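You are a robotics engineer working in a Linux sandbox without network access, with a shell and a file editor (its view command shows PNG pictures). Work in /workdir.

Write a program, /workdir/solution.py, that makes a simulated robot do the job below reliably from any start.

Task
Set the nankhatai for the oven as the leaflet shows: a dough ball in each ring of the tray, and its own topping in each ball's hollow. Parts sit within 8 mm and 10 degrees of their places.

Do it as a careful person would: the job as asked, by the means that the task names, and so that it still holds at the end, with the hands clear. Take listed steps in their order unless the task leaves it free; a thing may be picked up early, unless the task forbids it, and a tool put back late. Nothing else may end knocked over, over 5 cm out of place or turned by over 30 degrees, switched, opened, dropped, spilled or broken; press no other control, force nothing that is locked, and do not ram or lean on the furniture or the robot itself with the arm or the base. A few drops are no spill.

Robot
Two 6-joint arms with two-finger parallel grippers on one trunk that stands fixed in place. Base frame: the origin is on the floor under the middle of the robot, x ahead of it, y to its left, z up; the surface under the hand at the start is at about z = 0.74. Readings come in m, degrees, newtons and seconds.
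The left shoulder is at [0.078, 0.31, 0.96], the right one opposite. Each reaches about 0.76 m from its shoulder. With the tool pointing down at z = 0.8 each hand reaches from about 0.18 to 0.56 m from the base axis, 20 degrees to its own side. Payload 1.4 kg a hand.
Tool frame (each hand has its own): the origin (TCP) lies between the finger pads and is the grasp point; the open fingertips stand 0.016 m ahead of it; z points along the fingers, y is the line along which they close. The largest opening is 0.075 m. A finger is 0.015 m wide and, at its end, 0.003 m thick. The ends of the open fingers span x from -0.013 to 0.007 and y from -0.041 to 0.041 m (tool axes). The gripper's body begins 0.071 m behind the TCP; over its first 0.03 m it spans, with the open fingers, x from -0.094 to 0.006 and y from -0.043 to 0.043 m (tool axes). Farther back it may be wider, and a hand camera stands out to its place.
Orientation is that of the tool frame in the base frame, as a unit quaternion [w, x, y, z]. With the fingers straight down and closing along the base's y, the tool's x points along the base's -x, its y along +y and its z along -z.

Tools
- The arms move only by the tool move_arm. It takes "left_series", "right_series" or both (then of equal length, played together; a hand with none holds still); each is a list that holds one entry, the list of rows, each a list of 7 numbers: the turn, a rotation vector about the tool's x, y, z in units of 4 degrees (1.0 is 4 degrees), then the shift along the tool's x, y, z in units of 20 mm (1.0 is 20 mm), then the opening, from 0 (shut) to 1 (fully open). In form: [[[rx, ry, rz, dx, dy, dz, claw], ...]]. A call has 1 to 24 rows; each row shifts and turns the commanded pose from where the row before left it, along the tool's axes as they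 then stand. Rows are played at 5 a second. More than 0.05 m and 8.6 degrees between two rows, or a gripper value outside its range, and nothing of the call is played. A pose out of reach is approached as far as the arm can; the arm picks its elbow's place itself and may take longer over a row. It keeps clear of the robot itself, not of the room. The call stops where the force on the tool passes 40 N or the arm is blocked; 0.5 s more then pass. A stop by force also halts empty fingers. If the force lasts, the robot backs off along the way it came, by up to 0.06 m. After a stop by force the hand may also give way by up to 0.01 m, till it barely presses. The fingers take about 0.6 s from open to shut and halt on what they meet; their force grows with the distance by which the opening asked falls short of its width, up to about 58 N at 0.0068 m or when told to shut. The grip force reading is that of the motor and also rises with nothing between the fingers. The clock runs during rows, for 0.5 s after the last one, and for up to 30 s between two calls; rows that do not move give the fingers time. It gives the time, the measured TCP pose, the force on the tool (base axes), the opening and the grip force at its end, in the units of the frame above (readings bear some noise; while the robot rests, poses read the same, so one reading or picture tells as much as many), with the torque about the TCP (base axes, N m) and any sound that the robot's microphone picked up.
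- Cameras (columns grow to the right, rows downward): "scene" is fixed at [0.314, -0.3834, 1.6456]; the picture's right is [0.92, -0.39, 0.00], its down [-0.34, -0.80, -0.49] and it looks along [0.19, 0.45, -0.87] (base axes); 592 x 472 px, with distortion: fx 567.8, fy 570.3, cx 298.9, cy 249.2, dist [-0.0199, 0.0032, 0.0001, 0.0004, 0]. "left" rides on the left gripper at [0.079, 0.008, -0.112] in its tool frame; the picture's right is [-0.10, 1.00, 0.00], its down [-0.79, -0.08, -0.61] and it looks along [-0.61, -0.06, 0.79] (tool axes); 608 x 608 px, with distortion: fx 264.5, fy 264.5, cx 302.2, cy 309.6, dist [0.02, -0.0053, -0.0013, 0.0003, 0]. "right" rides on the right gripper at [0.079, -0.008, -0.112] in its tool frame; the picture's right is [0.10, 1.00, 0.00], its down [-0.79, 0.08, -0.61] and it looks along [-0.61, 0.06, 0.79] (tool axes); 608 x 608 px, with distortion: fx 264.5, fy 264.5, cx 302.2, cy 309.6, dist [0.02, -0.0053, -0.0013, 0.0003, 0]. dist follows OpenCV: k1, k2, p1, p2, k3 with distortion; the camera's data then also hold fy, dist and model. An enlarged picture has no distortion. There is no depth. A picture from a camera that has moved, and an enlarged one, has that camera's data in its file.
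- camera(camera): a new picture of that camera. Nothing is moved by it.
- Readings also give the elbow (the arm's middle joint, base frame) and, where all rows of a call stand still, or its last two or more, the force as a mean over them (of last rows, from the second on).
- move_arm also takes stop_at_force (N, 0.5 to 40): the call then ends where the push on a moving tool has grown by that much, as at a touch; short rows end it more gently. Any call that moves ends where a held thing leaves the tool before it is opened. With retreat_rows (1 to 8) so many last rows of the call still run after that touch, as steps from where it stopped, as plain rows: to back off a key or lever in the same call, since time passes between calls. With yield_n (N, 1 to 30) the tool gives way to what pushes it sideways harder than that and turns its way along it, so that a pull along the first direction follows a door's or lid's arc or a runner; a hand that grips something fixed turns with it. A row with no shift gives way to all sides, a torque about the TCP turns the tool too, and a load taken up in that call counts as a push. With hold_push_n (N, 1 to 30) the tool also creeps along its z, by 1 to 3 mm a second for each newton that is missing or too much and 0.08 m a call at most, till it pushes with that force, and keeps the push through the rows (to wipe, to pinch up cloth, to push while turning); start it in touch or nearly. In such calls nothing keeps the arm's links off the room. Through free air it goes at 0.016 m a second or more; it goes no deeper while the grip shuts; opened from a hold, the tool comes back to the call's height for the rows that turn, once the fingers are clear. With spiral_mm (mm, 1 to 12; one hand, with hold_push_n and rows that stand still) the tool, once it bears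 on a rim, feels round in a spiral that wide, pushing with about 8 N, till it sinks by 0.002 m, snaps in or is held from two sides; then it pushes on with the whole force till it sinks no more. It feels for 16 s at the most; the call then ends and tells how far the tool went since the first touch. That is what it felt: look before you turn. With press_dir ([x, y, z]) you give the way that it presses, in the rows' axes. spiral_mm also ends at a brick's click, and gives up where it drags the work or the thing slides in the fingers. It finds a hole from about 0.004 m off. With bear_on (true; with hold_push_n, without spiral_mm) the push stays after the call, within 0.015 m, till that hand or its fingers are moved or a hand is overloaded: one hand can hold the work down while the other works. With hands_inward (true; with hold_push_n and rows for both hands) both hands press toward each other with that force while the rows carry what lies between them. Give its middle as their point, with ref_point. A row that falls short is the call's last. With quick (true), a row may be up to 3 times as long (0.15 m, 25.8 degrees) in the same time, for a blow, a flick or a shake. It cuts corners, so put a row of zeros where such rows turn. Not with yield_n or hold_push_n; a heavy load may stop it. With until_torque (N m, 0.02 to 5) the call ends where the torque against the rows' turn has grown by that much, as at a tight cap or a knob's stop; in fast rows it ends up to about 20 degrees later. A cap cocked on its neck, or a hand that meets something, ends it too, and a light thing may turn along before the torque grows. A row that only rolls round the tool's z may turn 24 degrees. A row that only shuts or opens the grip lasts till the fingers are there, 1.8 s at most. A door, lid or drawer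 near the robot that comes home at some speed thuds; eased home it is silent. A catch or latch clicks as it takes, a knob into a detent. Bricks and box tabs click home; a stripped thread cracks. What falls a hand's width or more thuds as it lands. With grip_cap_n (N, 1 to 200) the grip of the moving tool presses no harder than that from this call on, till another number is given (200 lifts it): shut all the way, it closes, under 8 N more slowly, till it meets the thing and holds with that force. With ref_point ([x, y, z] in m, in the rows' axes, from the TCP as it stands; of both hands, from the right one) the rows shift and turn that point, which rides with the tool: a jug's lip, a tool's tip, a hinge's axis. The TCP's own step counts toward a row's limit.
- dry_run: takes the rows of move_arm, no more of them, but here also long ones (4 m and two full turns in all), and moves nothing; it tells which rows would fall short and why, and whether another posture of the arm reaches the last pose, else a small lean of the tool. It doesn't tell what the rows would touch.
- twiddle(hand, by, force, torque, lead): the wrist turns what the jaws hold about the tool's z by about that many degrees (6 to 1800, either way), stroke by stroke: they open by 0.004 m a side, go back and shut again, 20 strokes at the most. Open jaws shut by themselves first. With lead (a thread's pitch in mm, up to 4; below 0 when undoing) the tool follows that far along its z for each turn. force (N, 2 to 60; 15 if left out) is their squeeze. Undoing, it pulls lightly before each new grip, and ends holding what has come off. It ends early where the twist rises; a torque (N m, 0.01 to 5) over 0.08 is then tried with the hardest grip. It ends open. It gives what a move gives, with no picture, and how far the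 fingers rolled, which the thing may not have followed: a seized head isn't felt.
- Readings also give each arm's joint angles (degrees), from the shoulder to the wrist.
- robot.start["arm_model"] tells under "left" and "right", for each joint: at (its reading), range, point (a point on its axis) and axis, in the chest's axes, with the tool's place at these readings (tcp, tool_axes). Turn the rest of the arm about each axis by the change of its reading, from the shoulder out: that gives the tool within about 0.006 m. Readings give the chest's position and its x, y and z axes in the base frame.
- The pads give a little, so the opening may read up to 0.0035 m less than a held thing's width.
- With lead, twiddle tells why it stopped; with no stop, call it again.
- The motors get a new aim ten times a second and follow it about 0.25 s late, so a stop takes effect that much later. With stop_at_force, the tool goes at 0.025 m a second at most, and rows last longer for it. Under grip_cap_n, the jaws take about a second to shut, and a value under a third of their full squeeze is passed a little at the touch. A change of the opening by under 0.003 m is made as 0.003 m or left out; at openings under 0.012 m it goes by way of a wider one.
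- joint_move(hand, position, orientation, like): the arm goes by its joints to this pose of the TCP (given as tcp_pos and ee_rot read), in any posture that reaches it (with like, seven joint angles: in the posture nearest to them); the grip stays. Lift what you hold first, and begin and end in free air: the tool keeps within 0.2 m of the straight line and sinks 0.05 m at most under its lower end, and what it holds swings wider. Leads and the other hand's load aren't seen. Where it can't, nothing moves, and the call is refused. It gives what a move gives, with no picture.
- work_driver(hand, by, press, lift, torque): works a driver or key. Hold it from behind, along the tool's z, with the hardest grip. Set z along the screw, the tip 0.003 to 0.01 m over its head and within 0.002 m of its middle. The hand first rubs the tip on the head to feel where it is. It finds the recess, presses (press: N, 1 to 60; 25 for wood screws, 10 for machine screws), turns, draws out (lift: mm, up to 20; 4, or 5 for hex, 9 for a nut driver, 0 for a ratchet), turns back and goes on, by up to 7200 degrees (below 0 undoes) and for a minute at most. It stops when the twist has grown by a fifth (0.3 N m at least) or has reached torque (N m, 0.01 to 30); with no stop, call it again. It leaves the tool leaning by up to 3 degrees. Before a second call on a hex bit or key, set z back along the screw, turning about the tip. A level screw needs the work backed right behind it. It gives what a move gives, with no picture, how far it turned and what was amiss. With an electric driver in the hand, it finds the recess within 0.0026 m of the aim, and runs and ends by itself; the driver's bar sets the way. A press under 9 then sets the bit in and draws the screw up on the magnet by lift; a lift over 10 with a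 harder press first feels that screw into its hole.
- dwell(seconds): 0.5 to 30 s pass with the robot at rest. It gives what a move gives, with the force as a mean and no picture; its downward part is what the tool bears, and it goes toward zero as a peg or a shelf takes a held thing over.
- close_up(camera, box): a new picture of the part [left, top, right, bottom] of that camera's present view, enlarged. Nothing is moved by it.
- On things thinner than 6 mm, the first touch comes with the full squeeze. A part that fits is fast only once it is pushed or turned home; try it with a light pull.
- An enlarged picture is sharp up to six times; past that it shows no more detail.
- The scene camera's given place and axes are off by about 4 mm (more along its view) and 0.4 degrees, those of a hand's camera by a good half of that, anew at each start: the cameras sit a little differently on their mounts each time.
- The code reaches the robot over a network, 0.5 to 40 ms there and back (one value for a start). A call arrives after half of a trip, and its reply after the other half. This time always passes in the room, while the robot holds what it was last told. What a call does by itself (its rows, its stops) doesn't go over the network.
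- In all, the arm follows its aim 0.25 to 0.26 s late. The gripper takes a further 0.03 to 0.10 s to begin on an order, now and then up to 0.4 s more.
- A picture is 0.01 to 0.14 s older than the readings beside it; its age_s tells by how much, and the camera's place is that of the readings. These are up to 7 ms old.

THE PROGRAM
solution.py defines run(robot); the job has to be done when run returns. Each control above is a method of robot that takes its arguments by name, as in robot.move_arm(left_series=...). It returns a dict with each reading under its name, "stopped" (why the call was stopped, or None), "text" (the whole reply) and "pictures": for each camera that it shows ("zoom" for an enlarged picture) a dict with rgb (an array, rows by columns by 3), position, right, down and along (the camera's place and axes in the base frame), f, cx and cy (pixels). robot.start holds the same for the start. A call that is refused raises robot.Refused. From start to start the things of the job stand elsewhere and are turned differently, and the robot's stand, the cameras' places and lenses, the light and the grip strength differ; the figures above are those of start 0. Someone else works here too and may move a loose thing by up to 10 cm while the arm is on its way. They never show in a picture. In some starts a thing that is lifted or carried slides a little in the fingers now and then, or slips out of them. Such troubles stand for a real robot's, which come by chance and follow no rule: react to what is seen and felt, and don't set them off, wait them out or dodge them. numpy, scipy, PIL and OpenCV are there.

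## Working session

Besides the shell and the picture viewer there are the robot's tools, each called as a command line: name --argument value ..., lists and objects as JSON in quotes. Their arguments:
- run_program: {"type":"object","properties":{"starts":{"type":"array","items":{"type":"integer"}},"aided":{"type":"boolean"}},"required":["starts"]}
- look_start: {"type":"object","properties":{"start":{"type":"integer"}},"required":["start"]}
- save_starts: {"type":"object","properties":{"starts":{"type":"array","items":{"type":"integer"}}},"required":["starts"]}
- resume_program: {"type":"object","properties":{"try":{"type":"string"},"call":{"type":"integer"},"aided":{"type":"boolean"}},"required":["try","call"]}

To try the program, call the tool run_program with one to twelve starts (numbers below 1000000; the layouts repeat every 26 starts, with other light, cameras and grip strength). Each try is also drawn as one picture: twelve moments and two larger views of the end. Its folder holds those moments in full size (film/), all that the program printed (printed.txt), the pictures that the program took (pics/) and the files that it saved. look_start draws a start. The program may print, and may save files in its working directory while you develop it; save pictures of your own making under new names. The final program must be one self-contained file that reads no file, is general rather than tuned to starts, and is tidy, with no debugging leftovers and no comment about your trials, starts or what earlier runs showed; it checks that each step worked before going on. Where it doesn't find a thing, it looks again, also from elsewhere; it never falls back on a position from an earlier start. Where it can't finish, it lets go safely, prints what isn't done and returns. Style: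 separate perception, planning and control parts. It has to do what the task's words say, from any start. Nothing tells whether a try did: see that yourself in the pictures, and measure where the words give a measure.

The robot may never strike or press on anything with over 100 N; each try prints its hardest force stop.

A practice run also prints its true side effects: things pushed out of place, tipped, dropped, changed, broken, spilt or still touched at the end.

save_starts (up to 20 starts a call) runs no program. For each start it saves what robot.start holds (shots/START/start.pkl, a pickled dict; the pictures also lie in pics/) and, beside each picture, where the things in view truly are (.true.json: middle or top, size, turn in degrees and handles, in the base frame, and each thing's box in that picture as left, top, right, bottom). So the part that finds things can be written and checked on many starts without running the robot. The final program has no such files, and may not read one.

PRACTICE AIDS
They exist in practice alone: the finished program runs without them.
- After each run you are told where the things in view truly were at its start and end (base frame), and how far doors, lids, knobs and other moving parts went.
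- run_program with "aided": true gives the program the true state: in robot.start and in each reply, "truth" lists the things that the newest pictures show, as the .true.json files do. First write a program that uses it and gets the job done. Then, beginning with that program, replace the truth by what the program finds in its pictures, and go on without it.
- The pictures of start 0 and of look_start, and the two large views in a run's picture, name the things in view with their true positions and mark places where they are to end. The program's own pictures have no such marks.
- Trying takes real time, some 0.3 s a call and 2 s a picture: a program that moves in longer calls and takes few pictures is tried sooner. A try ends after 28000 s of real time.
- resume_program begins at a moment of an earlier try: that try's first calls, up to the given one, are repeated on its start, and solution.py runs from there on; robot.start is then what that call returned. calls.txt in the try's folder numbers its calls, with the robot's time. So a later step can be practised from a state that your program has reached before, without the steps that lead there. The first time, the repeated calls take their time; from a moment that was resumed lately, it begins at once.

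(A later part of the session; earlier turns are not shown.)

```bash
cd /workdir && wc -l src/*.py && cat build.sh && cat src/a_base.py src/c_model.py src/g_control.py
```

```text
   120 src/a_base.py
    79 src/b_shapes.py
   121 src/c_model.py
   180 src/d_percept.py
   259 src/d_percept2.py
   147 src/d_percept3.py
   196 src/e_world.py
   136 src/f_plan.py
   285 src/f_plan2.py
   160 src/g_control.py
   429 src/h_job.py
  2112 total
#!/bin/bash
# usage: build.sh [extra files appended]
cd /workdir; cat src/*.py "$@" > solution.py; python -m py_compile solution.py && wc -l solution.py
"""Sets nankhatai for the oven: a dough ball in each ring of the tray, then a topping in each hollow.

Parts, in order: geometry and known shapes, arm model, perception, planning, control, the job.
Lengths are in metres and angles in radians; poses are 4 x 4 matrices in the base frame.
"""
from collections import Counter
from dataclasses import dataclass, replace
from functools import cache

import cv2
import numpy as np
from scipy.linalg import block_diag
from scipy.optimize import least_squares
from scipy.spatial import cKDTree
from scipy.spatial.transform import Rotation

MM = 0.001
DEG = np.pi / 180
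UP = np.array([0.0, 0.0, 1.0])


# ======================================================================================
# Geometry
# ======================================================================================

def turn(axis, angle):
    """Rotation matrices about one coordinate axis."""
    i, j = [(1, 2), (2, 0), (0, 1)][axis]
    matrix = np.zeros(np.shape(angle) + (3, 3))
    matrix[..., axis, axis] = 1
    matrix[..., i, i] = matrix[..., j, j] = np.cos(angle)
    matrix[..., j, i] = np.sin(angle)
    matrix[..., i, j] = -np.sin(angle)
    return matrix


def spin(vector):
    """Rotation matrices of rotation vectors."""
    vector = np.array(vector, float)
    return Rotation.from_rotvec(vector.reshape(-1, 3)).as_matrix().reshape(vector.shape + (3,))


def rotation_between(start, end):
    """Rotation vectors (base axes) that turn the poses `start` into the poses `end`."""
    relative = end[..., :3, :3] @ np.swapaxes(start[..., :3, :3], -1, -2)
    return Rotation.from_matrix(relative.reshape(-1, 3, 3)).as_rotvec().reshape(relative.shape[:-1])


def frame(rotation=np.eye(3), position=(0.0, 0.0, 0.0)):
    pose = np.zeros(np.broadcast_shapes(np.shape(rotation)[:-2], np.shape(position)[:-1]) + (4, 4))
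    pose[..., :3, :3], pose[..., :3, 3], pose[..., 3, 3] = rotation, position, 1
    return pose


def inverse(pose):
    back = np.swapaxes(pose[..., :3, :3], -1, -2)
    return frame(back, -(back @ pose[..., :3, 3:])[..., 0])


def apply(pose, points):
    """Points of a pose's frame in the outer frame: many points for each pose, or one point."""
    points = np.asarray(points, float)
    if points.ndim == 1:
        return pose[..., :3, :3] @ points + pose[..., :3, 3]
    offset = pose[:3, 3] if pose.ndim == 2 else pose[..., None, :3, 3]
    return points @ np.swapaxes(pose[..., :3, :3], -1, -2) + offset


def shifted(pose, offset):
    return frame(pose[..., :3, :3], pose[..., :3, 3] + offset)


def nudged(pose, change):
    """The pose shifted by change[:3] and turned about its own origin by change[3:], in base axes."""
    return frame(spin(change[3:]) @ pose[:3, :3], pose[:3, 3] + change[:3])


def difference(start, end):
    """The six numbers by which `nudged` takes `start` to `end`."""
    return np.concatenate([end[..., :3, 3] - start[..., :3, 3], rotation_between(start, end)], -1)


def length(vectors):
    return np.linalg.norm(vectors, axis=-1)


def unit(vectors):
    return vectors / np.maximum(length(vectors), 1e-12)[..., None]


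def heading(angle):
    return np.stack([np.cos(angle), np.sin(angle), np.zeros_like(angle)], -1)


def bearing(vector):
    return np.arctan2(vector[..., 1], vector[..., 0])


def wrap(angle, period=2 * np.pi):
    return (angle + period / 2) % period - period / 2


def tilt(pose):
    return np.arccos(np.clip(pose[..., 2, 2], -1, 1))


def at_height(eye, point, z):
    """Where the ray from an eye through a point is at this height."""
    return eye + (point - eye) * (z - eye[2]) / (point[2] - eye[2])


def combinations(*values):
    """Every combination of the given values, as one flat array for each argument."""
    return [grid.ravel() for grid in np.meshgrid(*values, indexing="ij")]


def hand_rotation(yaw, pitch, roll=0.0):
    """Fingers down, leaning toward the heading `yaw` by `pitch`; `roll` slopes the closing line."""
    return turn(2, yaw) @ turn(0, roll) @ turn(1, -np.asarray(pitch)) @ np.diag([-1.0, 1.0, -1.0])


# ======================================================================================
# Arm model
# ======================================================================================

JOINT_LIMITS = DEG * np.array([[-148, -88, 2, -88, 2, -118], [173, 118, 150, 88, 178, 118]])
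SHOULDER_OFFSET, UPPER_ARM, FOREARM, FOREARM_OFFSET, WRIST_LINK = 0.02, 0.264, 0.245, 0.06, 0.0741
WRIST_TO_TOOL = np.array([0.044, 0.0, 0.1663])
LEAST_ELBOW = 33 * DEG      # with a straighter elbow the hand is no longer where it is read
GEAR_PLAY = 0.16 * DEG
OPEN = 0.075
FINGERTIP = np.array([0.0, 0.0, 0.016])
NO_LOAD = np.zeros((0, 3))      # a load is given by points of it in the tool's frame
CAMERA_MOUNTS = {"left": frame(spin([-0.4963, -0.5472, 1.6009]), [0.0798, 0.0078, -0.1131]),
                 "right": frame(spin([-0.5336, -0.4834, 1.4151]), [0.0793, -0.0076, -0.1114])}

# What the readings may be wrong by, as (expected, spread): joint zeros, sag per N m, gear play,
# slack that gravity takes up, the camera's mount and the arm's foot.
ARM_ERRORS = {
    "zero": (np.zeros(6), DEG * np.array([1.5, 2, 2, 3, 2, 3])),
    "sag": (DEG * np.array([0, 0.04, 0.02, 0.24, 0.22, 0]), DEG * np.array([0, 0.03, 0.05, 0.15, 0.2, 0])),
    "play": (DEG * np.array([-0.15, -0.05, 0, -0.01, -0.04, -0.03]), DEG * np.full(6, 0.04)),
    "slack": (DEG * np.array([0, 0, 0, 0.11, 0.11, 0]), DEG * np.array([0, 0, 0, 0.05, 0.05, 0])),
    "mount": (np.zeros(6), np.r_[[4 * MM] * 3, [0.3 * DEG] * 3]),
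    "foot": (np.zeros(6), np.r_[[15 * MM] * 3, [1.5 * DEG] * 3]),
}


class ArmModel:
    """Kinematics of one arm, with the errors of its readings as far as they have been measured."""

    def __init__(self, side):
        self.side = side
        self.sign = -1 if side == "left" else 1
        self.foot = np.array([0.06, -0.3 * self.sign, 0.96])
        self.nominal_mount = CAMERA_MOUNTS[side]
        self.sightings = []
        self._set_errors(np.zeros(6 * len(ARM_ERRORS)))

    def forward(self, joints):
        """The tool's pose of an arm without errors."""
        swing, upper = self.sign * joints[..., 0], joints[..., 1]
        fore = upper + joints[..., 2]
        wrist = fore + joints[..., 3]
        out = (SHOULDER_OFFSET + UPPER_ARM * np.sin(upper) + FOREARM * np.sin(fore)
               - FOREARM_OFFSET * np.cos(fore) + WRIST_LINK * np.sin(wrist))
        up = (UPPER_ARM * np.cos(upper) + FOREARM * np.cos(fore) + FOREARM_OFFSET * np.sin(fore)
              + WRIST_LINK * np.cos(wrist))
        rotation = (turn(2, swing) @ turn(1, wrist) @ turn(0, self.sign * (joints[..., 4] - np.pi / 2))
                    @ turn(2, self.sign * joints[..., 5]))
        centre = self.foot + np.stack([out * np.cos(swing), out * np.sin(swing), up], -1)
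        return frame(rotation, centre + rotation @ WRIST_TO_TOOL)

    def backward(self, pose, least_elbow=0.0):
        """Joints of an arm without errors; for a pose that is too far, those that come nearest."""
        centre = apply(pose, -WRIST_TO_TOOL) - self.foot
        swing = bearing(centre)
        local = turn(2, -swing) @ pose[..., :3, :3]
        wrist = np.arctan2(local[..., 0, 2], local[..., 2, 2]) % (2 * np.pi)
        out = length(centre[..., :2]) - SHOULDER_OFFSET - WRIST_LINK * np.sin(wrist)
        up = centre[..., 2] - WRIST_LINK * np.cos(wrist)
        link, crook = np.hypot(FOREARM, FOREARM_OFFSET), np.arctan2(FOREARM_OFFSET, FOREARM)
        bend = np.arccos(np.clip((out ** 2 + up ** 2 - UPPER_ARM ** 2 - link ** 2) / (2 * UPPER_ARM * link), -1, 1))
        bend = np.maximum(bend, least_elbow - crook)
        upper = np.arctan2(out, up) - np.arctan2(link * np.sin(bend), UPPER_ARM + link * np.cos(bend))
        return np.stack([self.sign * swing, upper, bend + crook, wrist - upper - bend - crook,
                         np.pi / 2 - self.sign * np.arcsin(np.clip(local[..., 1, 2], -1, 1)),
                         self.sign * np.arctan2(local[..., 1, 0], local[..., 1, 1])], -1)

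    def tool_pose(self, joints, play):
        """Where the fingers really are when these joints are read."""
        return self._base @ self.forward(joints + self._joint_errors(joints, play))

    def camera_pose(self, joints, play):
        return self.tool_pose(joints, play) @ self.mount

    def joints_for(self, pose, play=0.0):
        """The joint readings at which the fingers really have this pose."""
        real = self.backward(inverse(self._base) @ pose, 22 * DEG)
        joints = real - self._joint_errors(real, play)
        return real - self._joint_errors(joints, play)

    def reach_margin(self, pose):
        """By what angle the arm stays inside its ranges at this pose; negative if it cannot get there."""
        real, read = self.backward(pose), self.joints_for(pose)
        ranges = np.minimum(np.minimum(real, read) - JOINT_LIMITS[0], JOINT_LIMITS[1] - np.maximum(real, read))
        return np.minimum(ranges.min(-1) - 3 * DEG,
                          np.minimum(real[..., 2] - LEAST_ELBOW, read[..., 2] - LEAST_ELBOW + 7 * DEG))

    def learn(self, joints, play, camera, covariance):
        """Refits the errors to one more sighting: a camera pose that was measured at these joints."""
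        covariance = covariance + np.diag(np.r_[[0.25 * MM] * 3, [0.04 * DEG] * 3] ** 2)
        self.sightings.append((joints, play, camera, np.linalg.inv(np.linalg.cholesky(covariance))))
        joints, play, cameras, weights = map(np.array, zip(*self.sightings))

        def misfit(errors):
            self._set_errors(errors)
            off = (weights @ difference(self.camera_pose(joints, play), cameras)[..., None])[..., 0]
            size = np.maximum((off ** 2).sum(1, keepdims=True) / 30, 1e-9)
            return np.r_[(off * np.sqrt(np.log1p(size) / size if len(off) > 6 else 1)).ravel(), errors]

        self._set_errors(least_squares(misfit, self._errors, max_nfev=30).x)

    def _set_errors(self, errors):
        self._errors = errors
        self._error = {name: expected + spread * values
                       for (name, (expected, spread)), values in zip(ARM_ERRORS.items(), errors.reshape(-1, 6))}
        at_foot = frame(position=self.foot)
        self._base = nudged(at_foot, self._error["foot"]) @ inverse(at_foot)
        self.mount = nudged(self.nominal_mount, self._error["mount"])

    def _joint_errors(self, joints, play):
        upper, fore, wrist = np.moveaxis(np.cumsum(joints[..., 1:4], -1), -1, 0)
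        torque = np.zeros_like(joints)
        torque[..., 4] = -0.65 * np.cos(joints[..., 4]) * np.cos(wrist)
        torque[..., 3] = (1.06 + 0.65 * np.sin(joints[..., 4])) * np.sin(wrist)
        torque[..., 2] = torque[..., 3] + 20.1 * (FOREARM * np.sin(fore) - FOREARM_OFFSET * np.cos(fore))
        torque[..., 1] = torque[..., 2] + 31.9 * UPPER_ARM * np.sin(upper)
        error = self._error
        return error["zero"] + error["sag"] * torque + error["play"] * play + error["slack"] * np.tanh(torque / 0.06)



# ======================================================================================
# Control
# ======================================================================================

ROW_TURN, ROW_SHIFT, MOST_ROWS = 4 * DEG, 20 * MM, 24
JOINT_FRICTION = DEG * np.array([0.2, 0.7, 0.35, 0.25, 0.28, 0.22])     # by how much a sliding joint trails its aim
LAST_STRETCH = DEG * np.array([0, 1.5, -1.6, 0.95, 0, 0])       # a short way down on which no lifting joint sticks
SLIP = "left the tool"      # in the reason for a stop when a held thing seems to slip; on soft things it may be untrue


class Arm:
    """Moves one arm so that its fingers really get where they are sent, and works its camera."""

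    def __init__(self, robot, side):
        self.robot, self.side = robot, side
        self.model = ArmModel(side)
        self.play = np.zeros(6)             # which side of its gear play each joint lies on
        self.way = np.zeros(6)              # which way each joint was last driven
        self.droop = np.zeros(6)            # reading less aim, apart from friction
        self.claw = 1.0
        self.load = NO_LOAD
        self.cast = None
        self.joints = None
        self._lens = Picture(robot.start["pictures"][side])
        self._read(robot.start)
        self.aim = self.joints

    @property
    def pose(self):
        return self.model.tool_pose(self.joints, self.play)

    @property
    def camera_pose(self):
        return self.model.camera_pose(self.joints, self.play)

    def picture(self):
        return Picture(self.robot.camera(camera=self.side)["pictures"][self.side], self.camera_pose, self.cast)

    def view(self):
        return TableView(self.picture(), self.model.mount, self.opening, self.load)

    def outline(self, kind, centre):
        """The outline of a part that shows near this place in an enlarged picture, or None."""
        self._lens.pose = self.camera_pose
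        pixels = self._lens.project(centre + (SHAPES[kind].radius + 10 * MM) * np.vstack([np.eye(3), -np.eye(3)]))
        middle, size = self._lens.project(centre), self._lens.rgb.shape[0]
        half = np.clip(abs(pixels - middle).max(), size / 12, size / 2)
        middle = np.clip(middle, half, size - half)
        reply = self.robot.close_up(camera=self.side, box=[int(edge) for edge in np.r_[middle - half, middle + half]])
        return trace_outline(Picture(reply["pictures"]["zoom"], self.camera_pose, self.cast), kind, centre)

    def set_opening(self, opening):
        """Sets the fingers in one stroke. They go by whole millimetres and make up for any rest with a hard squeeze,
        so they are asked for what they will read when they bear lightly on something."""
        steps = round((opening - self.opening) / MM)
        self.claw = float(np.clip((self.opening + (steps + 0.25) * MM) / OPEN, 0, 1))
        for _ in range(3):
            self._send([self.aim])
            if abs(self.opening - opening) < 3 * MM:
                break

    def travel(self, goal, terrain, opening=None):
        """Goes to a pose over everything on the table, and changes the opening on the way. Whether it got there."""
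        points = hand_points(self.opening, self.load)
        if opening is not None:
            self.claw = float(min(opening / OPEN, 1))
            points = np.vstack([points, finger_points(opening)])
        return self._follow(lambda detour: plan_travel(self.model, self.pose, goal, terrain, points, detour))

    def rise(self, terrain):
        """Goes straight up until the hand is free to travel."""
        goal = hover_over(self.pose, terrain, hand_points(self.opening, self.load))
        return self._follow(lambda _: plan_glide(self.model, self.pose, goal, self.play), still=0)

    def settle(self, goal, sideways, above, below):
        """Brings the fingertips down to a pose, again and again until they are within slowly widening bounds."""
        target = apply(goal, FINGERTIP)
        for slack in np.linspace(1, 2, 8):
            joints = self.model.joints_for(goal, self.play)
            if abs(joints[0] - self.joints[0]) < 0.3 * DEG:     # the wrist makes small steps sideways better
                joints[0] = self.joints[0]
            tips = apply(self.model.tool_pose(joints + 1e-4 * np.eye(6) * [0, 1, 1, 1, 1, 0], self.play), FINGERTIP)
            slopes = (tips - tips[0]).T / 1e-4
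            steer = np.linalg.pinv(slopes, 0.01)
            joints = joints + steer @ (target - tips[0])
            stretch = LAST_STRETCH - steer @ (slopes @ LAST_STRETCH + 6 * MM * UP)
            path = plan_glide(self.model, self.pose, self.model.tool_pose(joints - stretch, self.play), self.play)
            stop = self._drive([*path[:-1], joints - stretch, joints - stretch, joints - stretch / 2, joints])
            if stop and (len(self.load) or SLIP not in stop):
                return False
            miss = (apply(self.pose, FINGERTIP) - target) / slack
            if length(miss[:2]) < sideways and -below < miss[2] < above:
                return True
        return False

    def _follow(self, plan, still=2):
        """Drives along a planned way in free air; plans again after a slip, and once with a detour after another stop."""
        detour = False
        for _ in range(12):
            stop = self._drive(plan(detour), still)
            if not stop:
                return True
            if SLIP not in stop:
                print(f"the {self.side} arm was stopped: {stop}")
                if detour:
                    break
                detour = True
        return False

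    def _drive(self, path, still=2):
        """Drives the joint readings along a path, aiming ahead of each by its friction. Gives the reason for a stop."""
        before, aim, aims = self.joints, self.aim, []
        driven = np.zeros(6, bool)
        for joints in path:
            moving = abs(joints - before) > 0.06 * DEG
            self.way = np.where(moving, np.sign(joints - before), self.way)
            aim = np.where(moving, joints - self.droop + JOINT_FRICTION * self.way, aim)
            before, driven = np.where(moving, joints, before), driven | moving
            aims.append(aim)
        stop = self._send(aims + [aim] * still)
        if still and not stop:
            self.droop = self.droop + 0.35 * driven * (self.joints - before)
        return stop

    def _send(self, aims):
        """Plays the rows that take the commanded pose through those of these joint aims. Gives the reason for a stop."""
        rows, poses = [], [self.model.forward(self.aim)]
        for goal in self.model.forward(np.array(aims)):
            extent = difference(poses[-1], goal)
            parts = int(max(length(extent[:3]) / 0.045, length(extent[3:]) / (8 * DEG))) + 1
            for _ in range(parts):
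                shift, twist = (extent / parts).reshape(2, 3) @ poses[-1][:3, :3]
                rows.append([*map(float, twist / ROW_TURN), *map(float, shift / ROW_SHIFT), self.claw])
                poses.append(nudged(poses[-1], extent / parts))
        for first in range(0, len(rows), MOST_ROWS):
            series = rows[first:first + MOST_ROWS]
            reply = self.robot.move_arm(**{self.side + "_series": [series]})
            self._read(reply)
            if reply["stopped"]:
                self.aim = self.joints
                return reply["stopped"]
            if abs(self.model.backward(poses[first + len(series)]) + self.droop - self.joints).max() > 4 * DEG:
                self.aim = self.joints - self.droop + JOINT_FRICTION * self.way
                return "it fell short of its aim"
        self.aim = aims[-1]
        return None

    def _read(self, reply):
        """Takes in a reply; the tool's pose refines the coarsely rounded joint angles."""
        joints = DEG * np.array(reply[self.side + "_joint angles"], float)[[0, 1, 3, 4, 5, 6]]
        w, *xyz = reply[self.side + "_ee_rot"]
        read = frame(Rotation.from_quat([*xyz, w]).as_matrix(), reply[self.side + "_tcp_pos"])
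        pose, weights = self.model.forward(joints), np.array([5, 5, 5, 0.8, 0.8, 0.8])
        slopes = (difference(pose, self.model.forward(joints + 1e-4 * np.eye(6))) * weights).T / 1e-4
        joints = joints + np.linalg.solve(slopes.T @ slopes + np.eye(6), slopes.T @ (difference(pose, read) * weights))
        if self.joints is not None:
            self.play = np.clip(self.play + (joints - self.joints) / GEAR_PLAY, -1, 1)
        self.joints, self.opening, self.grip_force = joints, reply[self.side + "_grip_width"], reply[self.side + "_grip_force"]
```

```bash
cd /workdir && cat src/h_job.py
```

```text
# ======================================================================================
# The job
# ======================================================================================

RESTS = {"left": frame(hand_rotation(35 * DEG, 0), [0.25, 0.45, 0.88]),
         "right": frame(hand_rotation(-5 * DEG, 0), [0.28, -0.32, 0.88])}
SURVEY_LINES = np.array([0.37, 0.21, 0.0, -0.2, -0.34, -0.48])      # to the left of the tray's middle
CALIBRATION_VIEWS = 10
SHORT_MOVE = 0.1        # over which a part is carried low, without a look from above
CLEAR_LEAD = 10         # of a fit that leaves no doubt about how a part lies
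# What a part's pose in the fingers may be off by, along and about the tool's axes.
JUST_TAKEN = (MM * np.array([0.3, 1.5, 0.3]), DEG * np.array([2, 1, 2]))
UNCHANGED = (0.2 * MM, 0.3 * DEG)
SLID = (MM * np.array([4, 0.3, 4]), DEG * np.array([1, 20, 1]))


class Unfinished(Exception):
    """The job cannot go on."""


class TrayMoved(Exception):
    """The tray is no longer where it was measured."""


class Scout:
    """Moves the cameras about to find out where things are. One arm is out at a time; the other rests."""

    def __init__(self, robot):
        self.robot = robot
        self.rng = np.random.default_rng(0)
        self.arms = {side: Arm(robot, side) for side in RESTS}
        self.out = set(RESTS)
        self.unknown_terrain = Terrain(CLUTTER_Z + 5 * MM)
        self.world = None

    def terrain(self):
        return self.world.terrain() if self.world else self.unknown_terrain

    def park(self, keep=None):
        for side in sorted(self.out - {keep}):
            if self.arms[side].travel(RESTS[side], self.terrain(), OPEN):
                self.out.discard(side)

    def arm(self, side):
        self.park(keep=side)
        self.out.add(side)
        return self.arms[side]

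    def arm_near(self, point):
        return self.arm(min(self.arms, key=lambda side: length(point - self.arms[side].model.foot) - 0.08 * (side in self.out)))

    def look_over(self, arm, centre, radius, terrain):
        """Takes the camera to where it looks down on a patch of the table, if there is such a place."""
        loaded = len(arm.load) > 0
        pose = plan_overview(arm.model, arm.joints, centre, radius, terrain, self.rng, arm.opening if loaded else OPEN, arm.load)
        if pose is not None:
            arm.travel(pose, terrain, None if loaded else OPEN)

    def locate_tray(self):
        """The tray's pose, from the scene camera or from a hand; the hands see it better once they are calibrated."""
        for side in ("left", "right", "left", "right", None) if self.world else (None, None, "left", "right"):
            if side:
                middle = self.world.tray[:3, 3] if self.world else np.array([0.52, 0.13, LINER_Z])
                self.look_over(self.arm(side), middle, 0.22, self.unknown_terrain)
                picture = self.arms[side].picture()
            else:
                self.park()
                picture = Picture(self.robot.camera(camera="scene")["pictures"]["scene"])
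            tray = find_tray(picture)
            if tray is not None:
                return tray
        raise Unfinished("the tray was not found")

    def calibrate(self, arm, tray):
        """Measures the errors of an arm's readings, and its camera's colour cast, on the rings of the tray."""
        model, tints = arm.model, []
        for _ in range(2 * CALIBRATION_VIEWS):
            pose = plan_calibration_view(model, arm.joints, tray, self.unknown_terrain, self.rng)
            if pose is None:
                continue
            arm.travel(pose, self.unknown_terrain, OPEN)
            picture = arm.picture()
            sighting = sight_camera(picture, tray)
            if sighting:
                model.learn(arm.joints, arm.play, *sighting)
                picture.pose, centres = sighting[0], apply(tray, RINGS)
                seen = in_sight(model.mount, apply(inverse(arm.pose), centres))
                tints += list(tint(picture.sample(centres[None])[0, seen]))
            if len(model.sightings) == CALIBRATION_VIEWS:
                arm.cast = np.median(tints, 0)
                return
        raise Unfinished(f"the {arm.side} camera did not see the tray's rings")

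    def prepare(self):
        """Calibrates both arms on a tray that stays where it is meanwhile, and surveys the table."""
        tray = self.locate_tray()
        for _ in range(3):
            for side in self.arms:
                self.arms[side].model = ArmModel(side)
                self.calibrate(self.arm(side), tray)
            before, tray = tray, self.locate_tray()
            if is_same_tray(tray, before):
                return self.survey(before)
        raise Unfinished("the tray does not stay in its place")

    def survey(self, tray, wide=False):
        """Looks over the tray and the boards beside it, or over all the table in reach, and maps what is there."""
        across = np.arange(0.66, -0.45, -0.13) if wide else np.maximum(tray[1, 3] + SURVEY_LINES, -0.42)
        ahead = np.array([0.3, 0.45, 0.6]) + self.rng.uniform(-0.03, 0.03) if wide else np.array([0.4, 0.61])
        views = []
        for number, y in enumerate(across):
            for x in ahead[::(-1) ** number]:
                centre = np.array([x, y, BOARD_Z])
                arm = self.arm_near(centre)
                self.look_over(arm, centre, 0.12, self.unknown_terrain)
                views.append(arm.view())
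        world = self.world or World()
        world.arrange(tray, *map_table(views, tray))
        world.mirages.clear()
        world.observe(*views)
        self.world = world

    def glance(self, arm):
        """Takes in what a camera sees from where it is."""
        view = arm.view()
        tray = find_tray(view.picture, self.world.tray, 2.5)
        if tray is not None and not is_same_tray(tray, self.world.tray):
            raise TrayMoved
        self.world.observe(view)

    def follow_tray(self):
        """Measures the tray anew. If it has moved, so may everything on it and next to it."""
        tray = self.locate_tray()
        if not is_same_tray(tray, self.world.tray):
            self.world.parts.clear()
            self.survey(tray)

    def look_closely(self, arm, part, earlier=()):
        """Takes the camera to where it sees a part well, from another side than the earlier ones. Whether it did."""
        pose = plan_close_look(arm.model, arm.joints, part, earlier, self.world, self.rng)
        return pose is not None and arm.travel(pose, self.terrain(), OPEN)

    def inspect(self, part):
        """Measures a part from close by and from several sides. One that is not there is forgotten."""
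        arm, outlines, ways, fit = self.arm_near(part.centre), [], [], None
        part.exact = False
        for _ in range(5):
            if not self.look_closely(arm, part, ways):
                continue
            ways.append(unit(arm.camera_pose[:3, 3] - part.centre))
            outline = arm.outline(part.kind, part.centre)
            if len(ways) == 1 or outline is None:
                self.glance(arm)
                if part not in self.world.parts:
                    return
            if outline is None:
                if len(ways) > 1 and not outlines:
                    break
                continue
            outlines.append(outline)
            if len(outlines) > 1:
                trial = fit_part(part.shape, outlines[-3:], part.pose)
                if trial.matches and not self.world.floats(part, trial.pose):
                    fit, eye = trial, outline.eye
                    if fit.lead > CLEAR_LEAD:
                        break
        if fit:
            self.world.record(part, fit.pose, eye)
        else:
            self.world.parts.remove(part)
            self.world.mirages.append(part)

    def remeasure(self, arm, part):
        """Where a measured part shows from the camera's present place; None if it is not as it was."""
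        outline = arm.outline(part.kind, part.centre)
        pose = outline and refit_part(part.shape, outline, part.pose, pose_doubt(1.5 * MM, 1.5 * DEG))
        if pose is None or length(pose[:3, 3] - part.centre) > 3.5 * MM or lies_differently(part.shape, pose, part.pose) > 6 * DEG:
            return None
        return frame(part.pose[:3, :3], pose[:3, 3])

    def review(self):
        """Looks once more at every part on the tray, and measures anew whatever has changed."""
        for ring in range(len(RINGS)):
            centre = apply(self.world.tray, RINGS[ring])
            parts = [part for part in self.world.parts if length((part.centre - centre)[:2]) < RING_RADIUS]
            if parts:
                arm = self.arm_near(centre)
                self.look_closely(arm, max(parts, key=lambda part: part.centre[2]))
                self.glance(arm)
                for part in [part for part in parts if not part.exact or self.remeasure(arm, part) is None]:
                    if part in self.world.parts:
                        self.inspect(part)


class Transfer:
    """Carries out one move of a part, and checks each stage of it."""

    def __init__(self, scout, part, move):
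        self.scout, self.world, self.part, self.move = scout, scout.world, part, move
        self.arm = scout.arm(move.side)
        self.source = None      # while the fingers are shut on the part: the tool's pose at which it was taken

    def run(self):
        """Whether the part was taken and set down. In any case the hand ends empty and clear of the table."""
        try:
            return self.take() and self.deliver()
        finally:
            self.back_out()

    def take(self):
        """Shuts the fingers on the part, if that is still as it was measured."""
        arm, part, grasp, terrain = self.arm, self.part, self.move.grasp, self.world.terrain()
        hover = hover_over(part.pose @ grasp.holds, terrain, hand_points(grasp.openings))
        seen = self.scout.remeasure(arm, part) if arm.travel(hover, terrain, grasp.openings) else None
        part.exact = False
        bound = (1.5 if part.shape is BALL else 0.8) * MM
        if seen is None or not arm.settle(seen @ grasp.holds, max(bound, MM), bound, 1.2 * MM):
            return False
        if not self.pinch():
            return False
        self.source = arm.pose
        self.world.parts.remove(part)
        line = self.source[:3, 1]
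        self.hold(shifted(seen, line * (line @ (self.source[:3, 3] - seen[:3, 3]))))
        self.measure_hold(JUST_TAKEN)
        return True

    def pinch(self):
        """Shuts the fingers no further than it takes to bear on the part. Whether they do; dough is too soft to tell."""
        arm, part, grasp = self.arm, self.part, self.move.grasp
        for tighter in MM * np.arange(3) + MM * (part.shape is BALL and part.failures > 1):
            arm.set_opening(grasp.widths - part.shape.squeeze - tighter)
            if part.shape is BALL or arm.grip_force > 0.5:
                return True
            arm.set_opening(grasp.openings)
        return False

    def hold(self, pose):
        self.move = replace(self.move, grasp=replace(self.move.grasp, holds=inverse(pose) @ self.arm.pose))
        self.arm.load = apply(inverse(self.move.grasp.holds), self.part.shape.dots)

    def held_pose(self):
        return self.arm.pose @ inverse(self.move.grasp.holds)

    def measure_hold(self, spreads=UNCHANGED):
        """Whether the part is in the fingers. Measures how it sits there: nearly as expected, or else slid."""
        arm, part, expected = self.arm, self.part, self.held_pose()
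        outline = arm.outline(part.kind, expected[:3, 3])
        if outline and part.shape is not CHERRY:    # between the fingers its rim is too faint to be measured
            blurred = self.world.blends_in(part.kind, expected[:3, 3], outline.eye)
            for trial in [spreads] if blurred else [spreads, SLID]:
                pose = refit_part(part.shape, outline, expected, pose_doubt(*trial, arm.pose[:3, :3]))
                if pose is not None:
                    self.hold(pose)
                    return True
        return arm.grip_force > 1.5 or bool(outline and outline.offset(expected[:3, 3]) < part.shape.radius / 2 + MM)

    def deliver(self):
        """Carries the part to its setting, sees that both are as expected, and lets go."""
        arm, world = self.arm, self.world
        for _ in range(4):
            arm.rise(world.terrain())
            if length(self.move.release[:3, 3] - arm.pose[:3, 3]) > SHORT_MOVE:
                self.scout.look_over(arm, self.move.setting[:3, 3], 0.06, world.terrain())
                if not self.check():
                    return False
            terrain = world.terrain()
            arm.travel(hover_over(self.move.release, terrain, hand_points(arm.opening, arm.load)), terrain)
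            if not self.check():
                return False
            off = difference(arm.pose, self.move.release)
            if length(off[:2]) < 15 * MM and length(off[3:]) < 15 * DEG and self.set_down():
                return True
        return False

    def check(self):
        """Looks at the table and the fingers and adapts the move to both. Whether it can go on."""
        self.scout.glance(self.arm)
        move = self.measure_hold() and adapt_move(self.arm.model, self.world, self.part, self.move, self.scout.rng)
        self.move = move or self.move
        return bool(move)

    def set_down(self):
        """Lowers the part the last of the way and lets go, if it gets to its setting."""
        sideways = 3 * MM if self.move.ring is None else 1.5 * MM if self.part.shape is BALL else MM
        arrived = self.arm.settle(self.move.release, sideways, 1.2 * MM, DROP)
        if arrived:
            self.let_go(self.held_pose())
        return arrived

    def let_go(self, pose):
        """Opens the fingers; the part is expected at this pose."""
        self.part.pose = pose
        self.world.parts.append(self.part)
        self.source, self.arm.load = None, NO_LOAD
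        self.arm.set_opening(max(self.arm.opening, self.move.grasp.widths) + 2 * RELEASE_GAP)

    def back_out(self):
        """Puts a part that is still held back where it was, and lifts the open hand."""
        arm, terrain = self.arm, self.world.terrain()
        if self.source is not None:
            arm.rise(terrain)
            held = self.measure_hold()
            arm.travel(hover_over(self.source, terrain, hand_points(arm.opening, arm.load)), terrain)
            if held and self.measure_hold():
                arm.settle(shifted(self.source, DROP * UP), 1.5 * MM, 1.2 * MM, DROP)
            self.let_go(self.part.pose)
        arm.rise(self.world.terrain())


class Twist(Transfer):
    """Turns a ball just clear of the liner, so that the nut on it stays put."""

    def deliver(self):
        self.move.release = shifted(self.move.setting @ self.move.grasp.holds, DROP * UP)
        return any(self.set_down() for _ in range(3))


class Job:
    def __init__(self, robot):
        self.scout = Scout(robot)

    @property
    def world(self):
        return self.scout.world

    def run(self):
        """Goes through the leaflet's steps and looks at the result, until nothing is missing or nothing more can be done."""
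        self.scout.prepare()
        for _ in range(4):
            for _ in range(8):
                try:
                    for kind in ROWS:
                        self.fill_row(kind)
                    self.scout.review()
                    break
                except TrayMoved:
                    self.scout.follow_tray()
            if not self.missing():
                return

    def missing(self):
        """How many parts of each kind are not in their places."""
        placed = Counter(part.kind for part in self.world.parts if self.world.ring_of(part) is not None) if self.world else Counter()
        return Counter(dict.fromkeys(ROWS, 3)) - placed

    def fill_row(self, kind):
        """Does one step of the leaflet."""
        world, searches = self.world, 0
        for part in world.parts:
            part.tries = 0
        for _ in range(60):
            places = world.open_places(kind)
            loose = [part for part in world.parts if part.kind == kind and part.tries < 9 and world.ring_of(part) is None]
            if not places or (not loose and searches == 2):
                return
            if not loose:
                self.scout.survey(world.tray, wide=searches > 0)
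                searches += 1
                continue
            part = min(loose, key=lambda part: (part.tries // 5, not part.exact, -min(part.score, 0.9), part.centre[0]))
            if part.exact:
                self.advance(part, places)
            else:
                self.scout.inspect(part)

    def advance(self, part, places):
        """Takes a part one move nearer to one of these places, or clears the way for that."""
        world, part.tries = self.world, part.tries + 1
        for rider in world.riders(part):    # it goes along, and is found again afterwards
            world.parts.remove(rider)
        blockers = {ring: world.crowding(part, place[:3, 3], 4 * MM) for ring, place in places.items()}
        free = {ring: place for ring, place in places.items() if not blockers[ring]}
        if not free:
            return self.clear_away(blockers[min(blockers)][0])
        move, ball = self.plan(plan_move, part, free), world.carrier(part)
        if ball and not part.shape.is_round and (move is None or move.ring is None or move.grasp.risks > 0.6):
            angle = wanted_twist(world.tray, ball, part)
            twist = self.plan(plan_twist, ball, part, angle) if angle else None
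            if twist:
                return self.twist(ball, part, twist)
        move, neighbours = self.or_freeing(move, part), world.crowding(part, part.centre, 40 * MM)
        if move is None and neighbours and part.tries % 3 != 1:
            return self.clear_away(neighbours[part.tries // 3 % len(neighbours)])
        return self.transfer(part, move)

    def or_freeing(self, move, part):
        """A planned move, or one that only frees the part if its grasp is doubtful and that one's is better."""
        doubt = move.grasp.risks + 0.3 * part.failures if move else np.inf
        freeing = self.plan(plan_freeing, part) if doubt > 0.9 else None
        return freeing if freeing and freeing.grasp.risks + STEP_RISK < doubt else move

    def plan(self, planner, *arguments):
        return planner([arm.model for arm in self.scout.arms.values()], self.world, *arguments, self.scout.rng)

    def transfer(self, part, move):
        """Makes a move, if there is one, and looks where the part then is."""
        part.failures = 0 if move and Transfer(self.scout, part, move).run() else part.failures + 1
        if part.failures in (2, 5):     # a board may have been pushed
            self.scout.survey(self.world.tray)
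        if part in self.world.parts:
            self.scout.inspect(part)

    def twist(self, ball, nut, move):
        nut.exact = False
        Twist(self.scout, ball, move).run()
        for part in (ball, nut):
            if part in self.world.parts:
                self.scout.inspect(part)

    def clear_away(self, part):
        """Sets a part that is in the way down on a free spot, once it has been seen from close by."""
        if part.exact:
            self.transfer(part, self.or_freeing(self.plan(plan_move, part, {}), part))
        else:
            self.scout.inspect(part)


def run(robot):
    job = Job(robot)
    try:
        job.run()
    except (Unfinished, robot.Refused) as reason:
        print(f"stopped early: {reason}")
    job.scout.park()
    missing = ", ".join(f"{count} {kind}" for kind, count in job.missing().items())
    print(f"not in place: {missing}" if missing else "all parts are in place")
```

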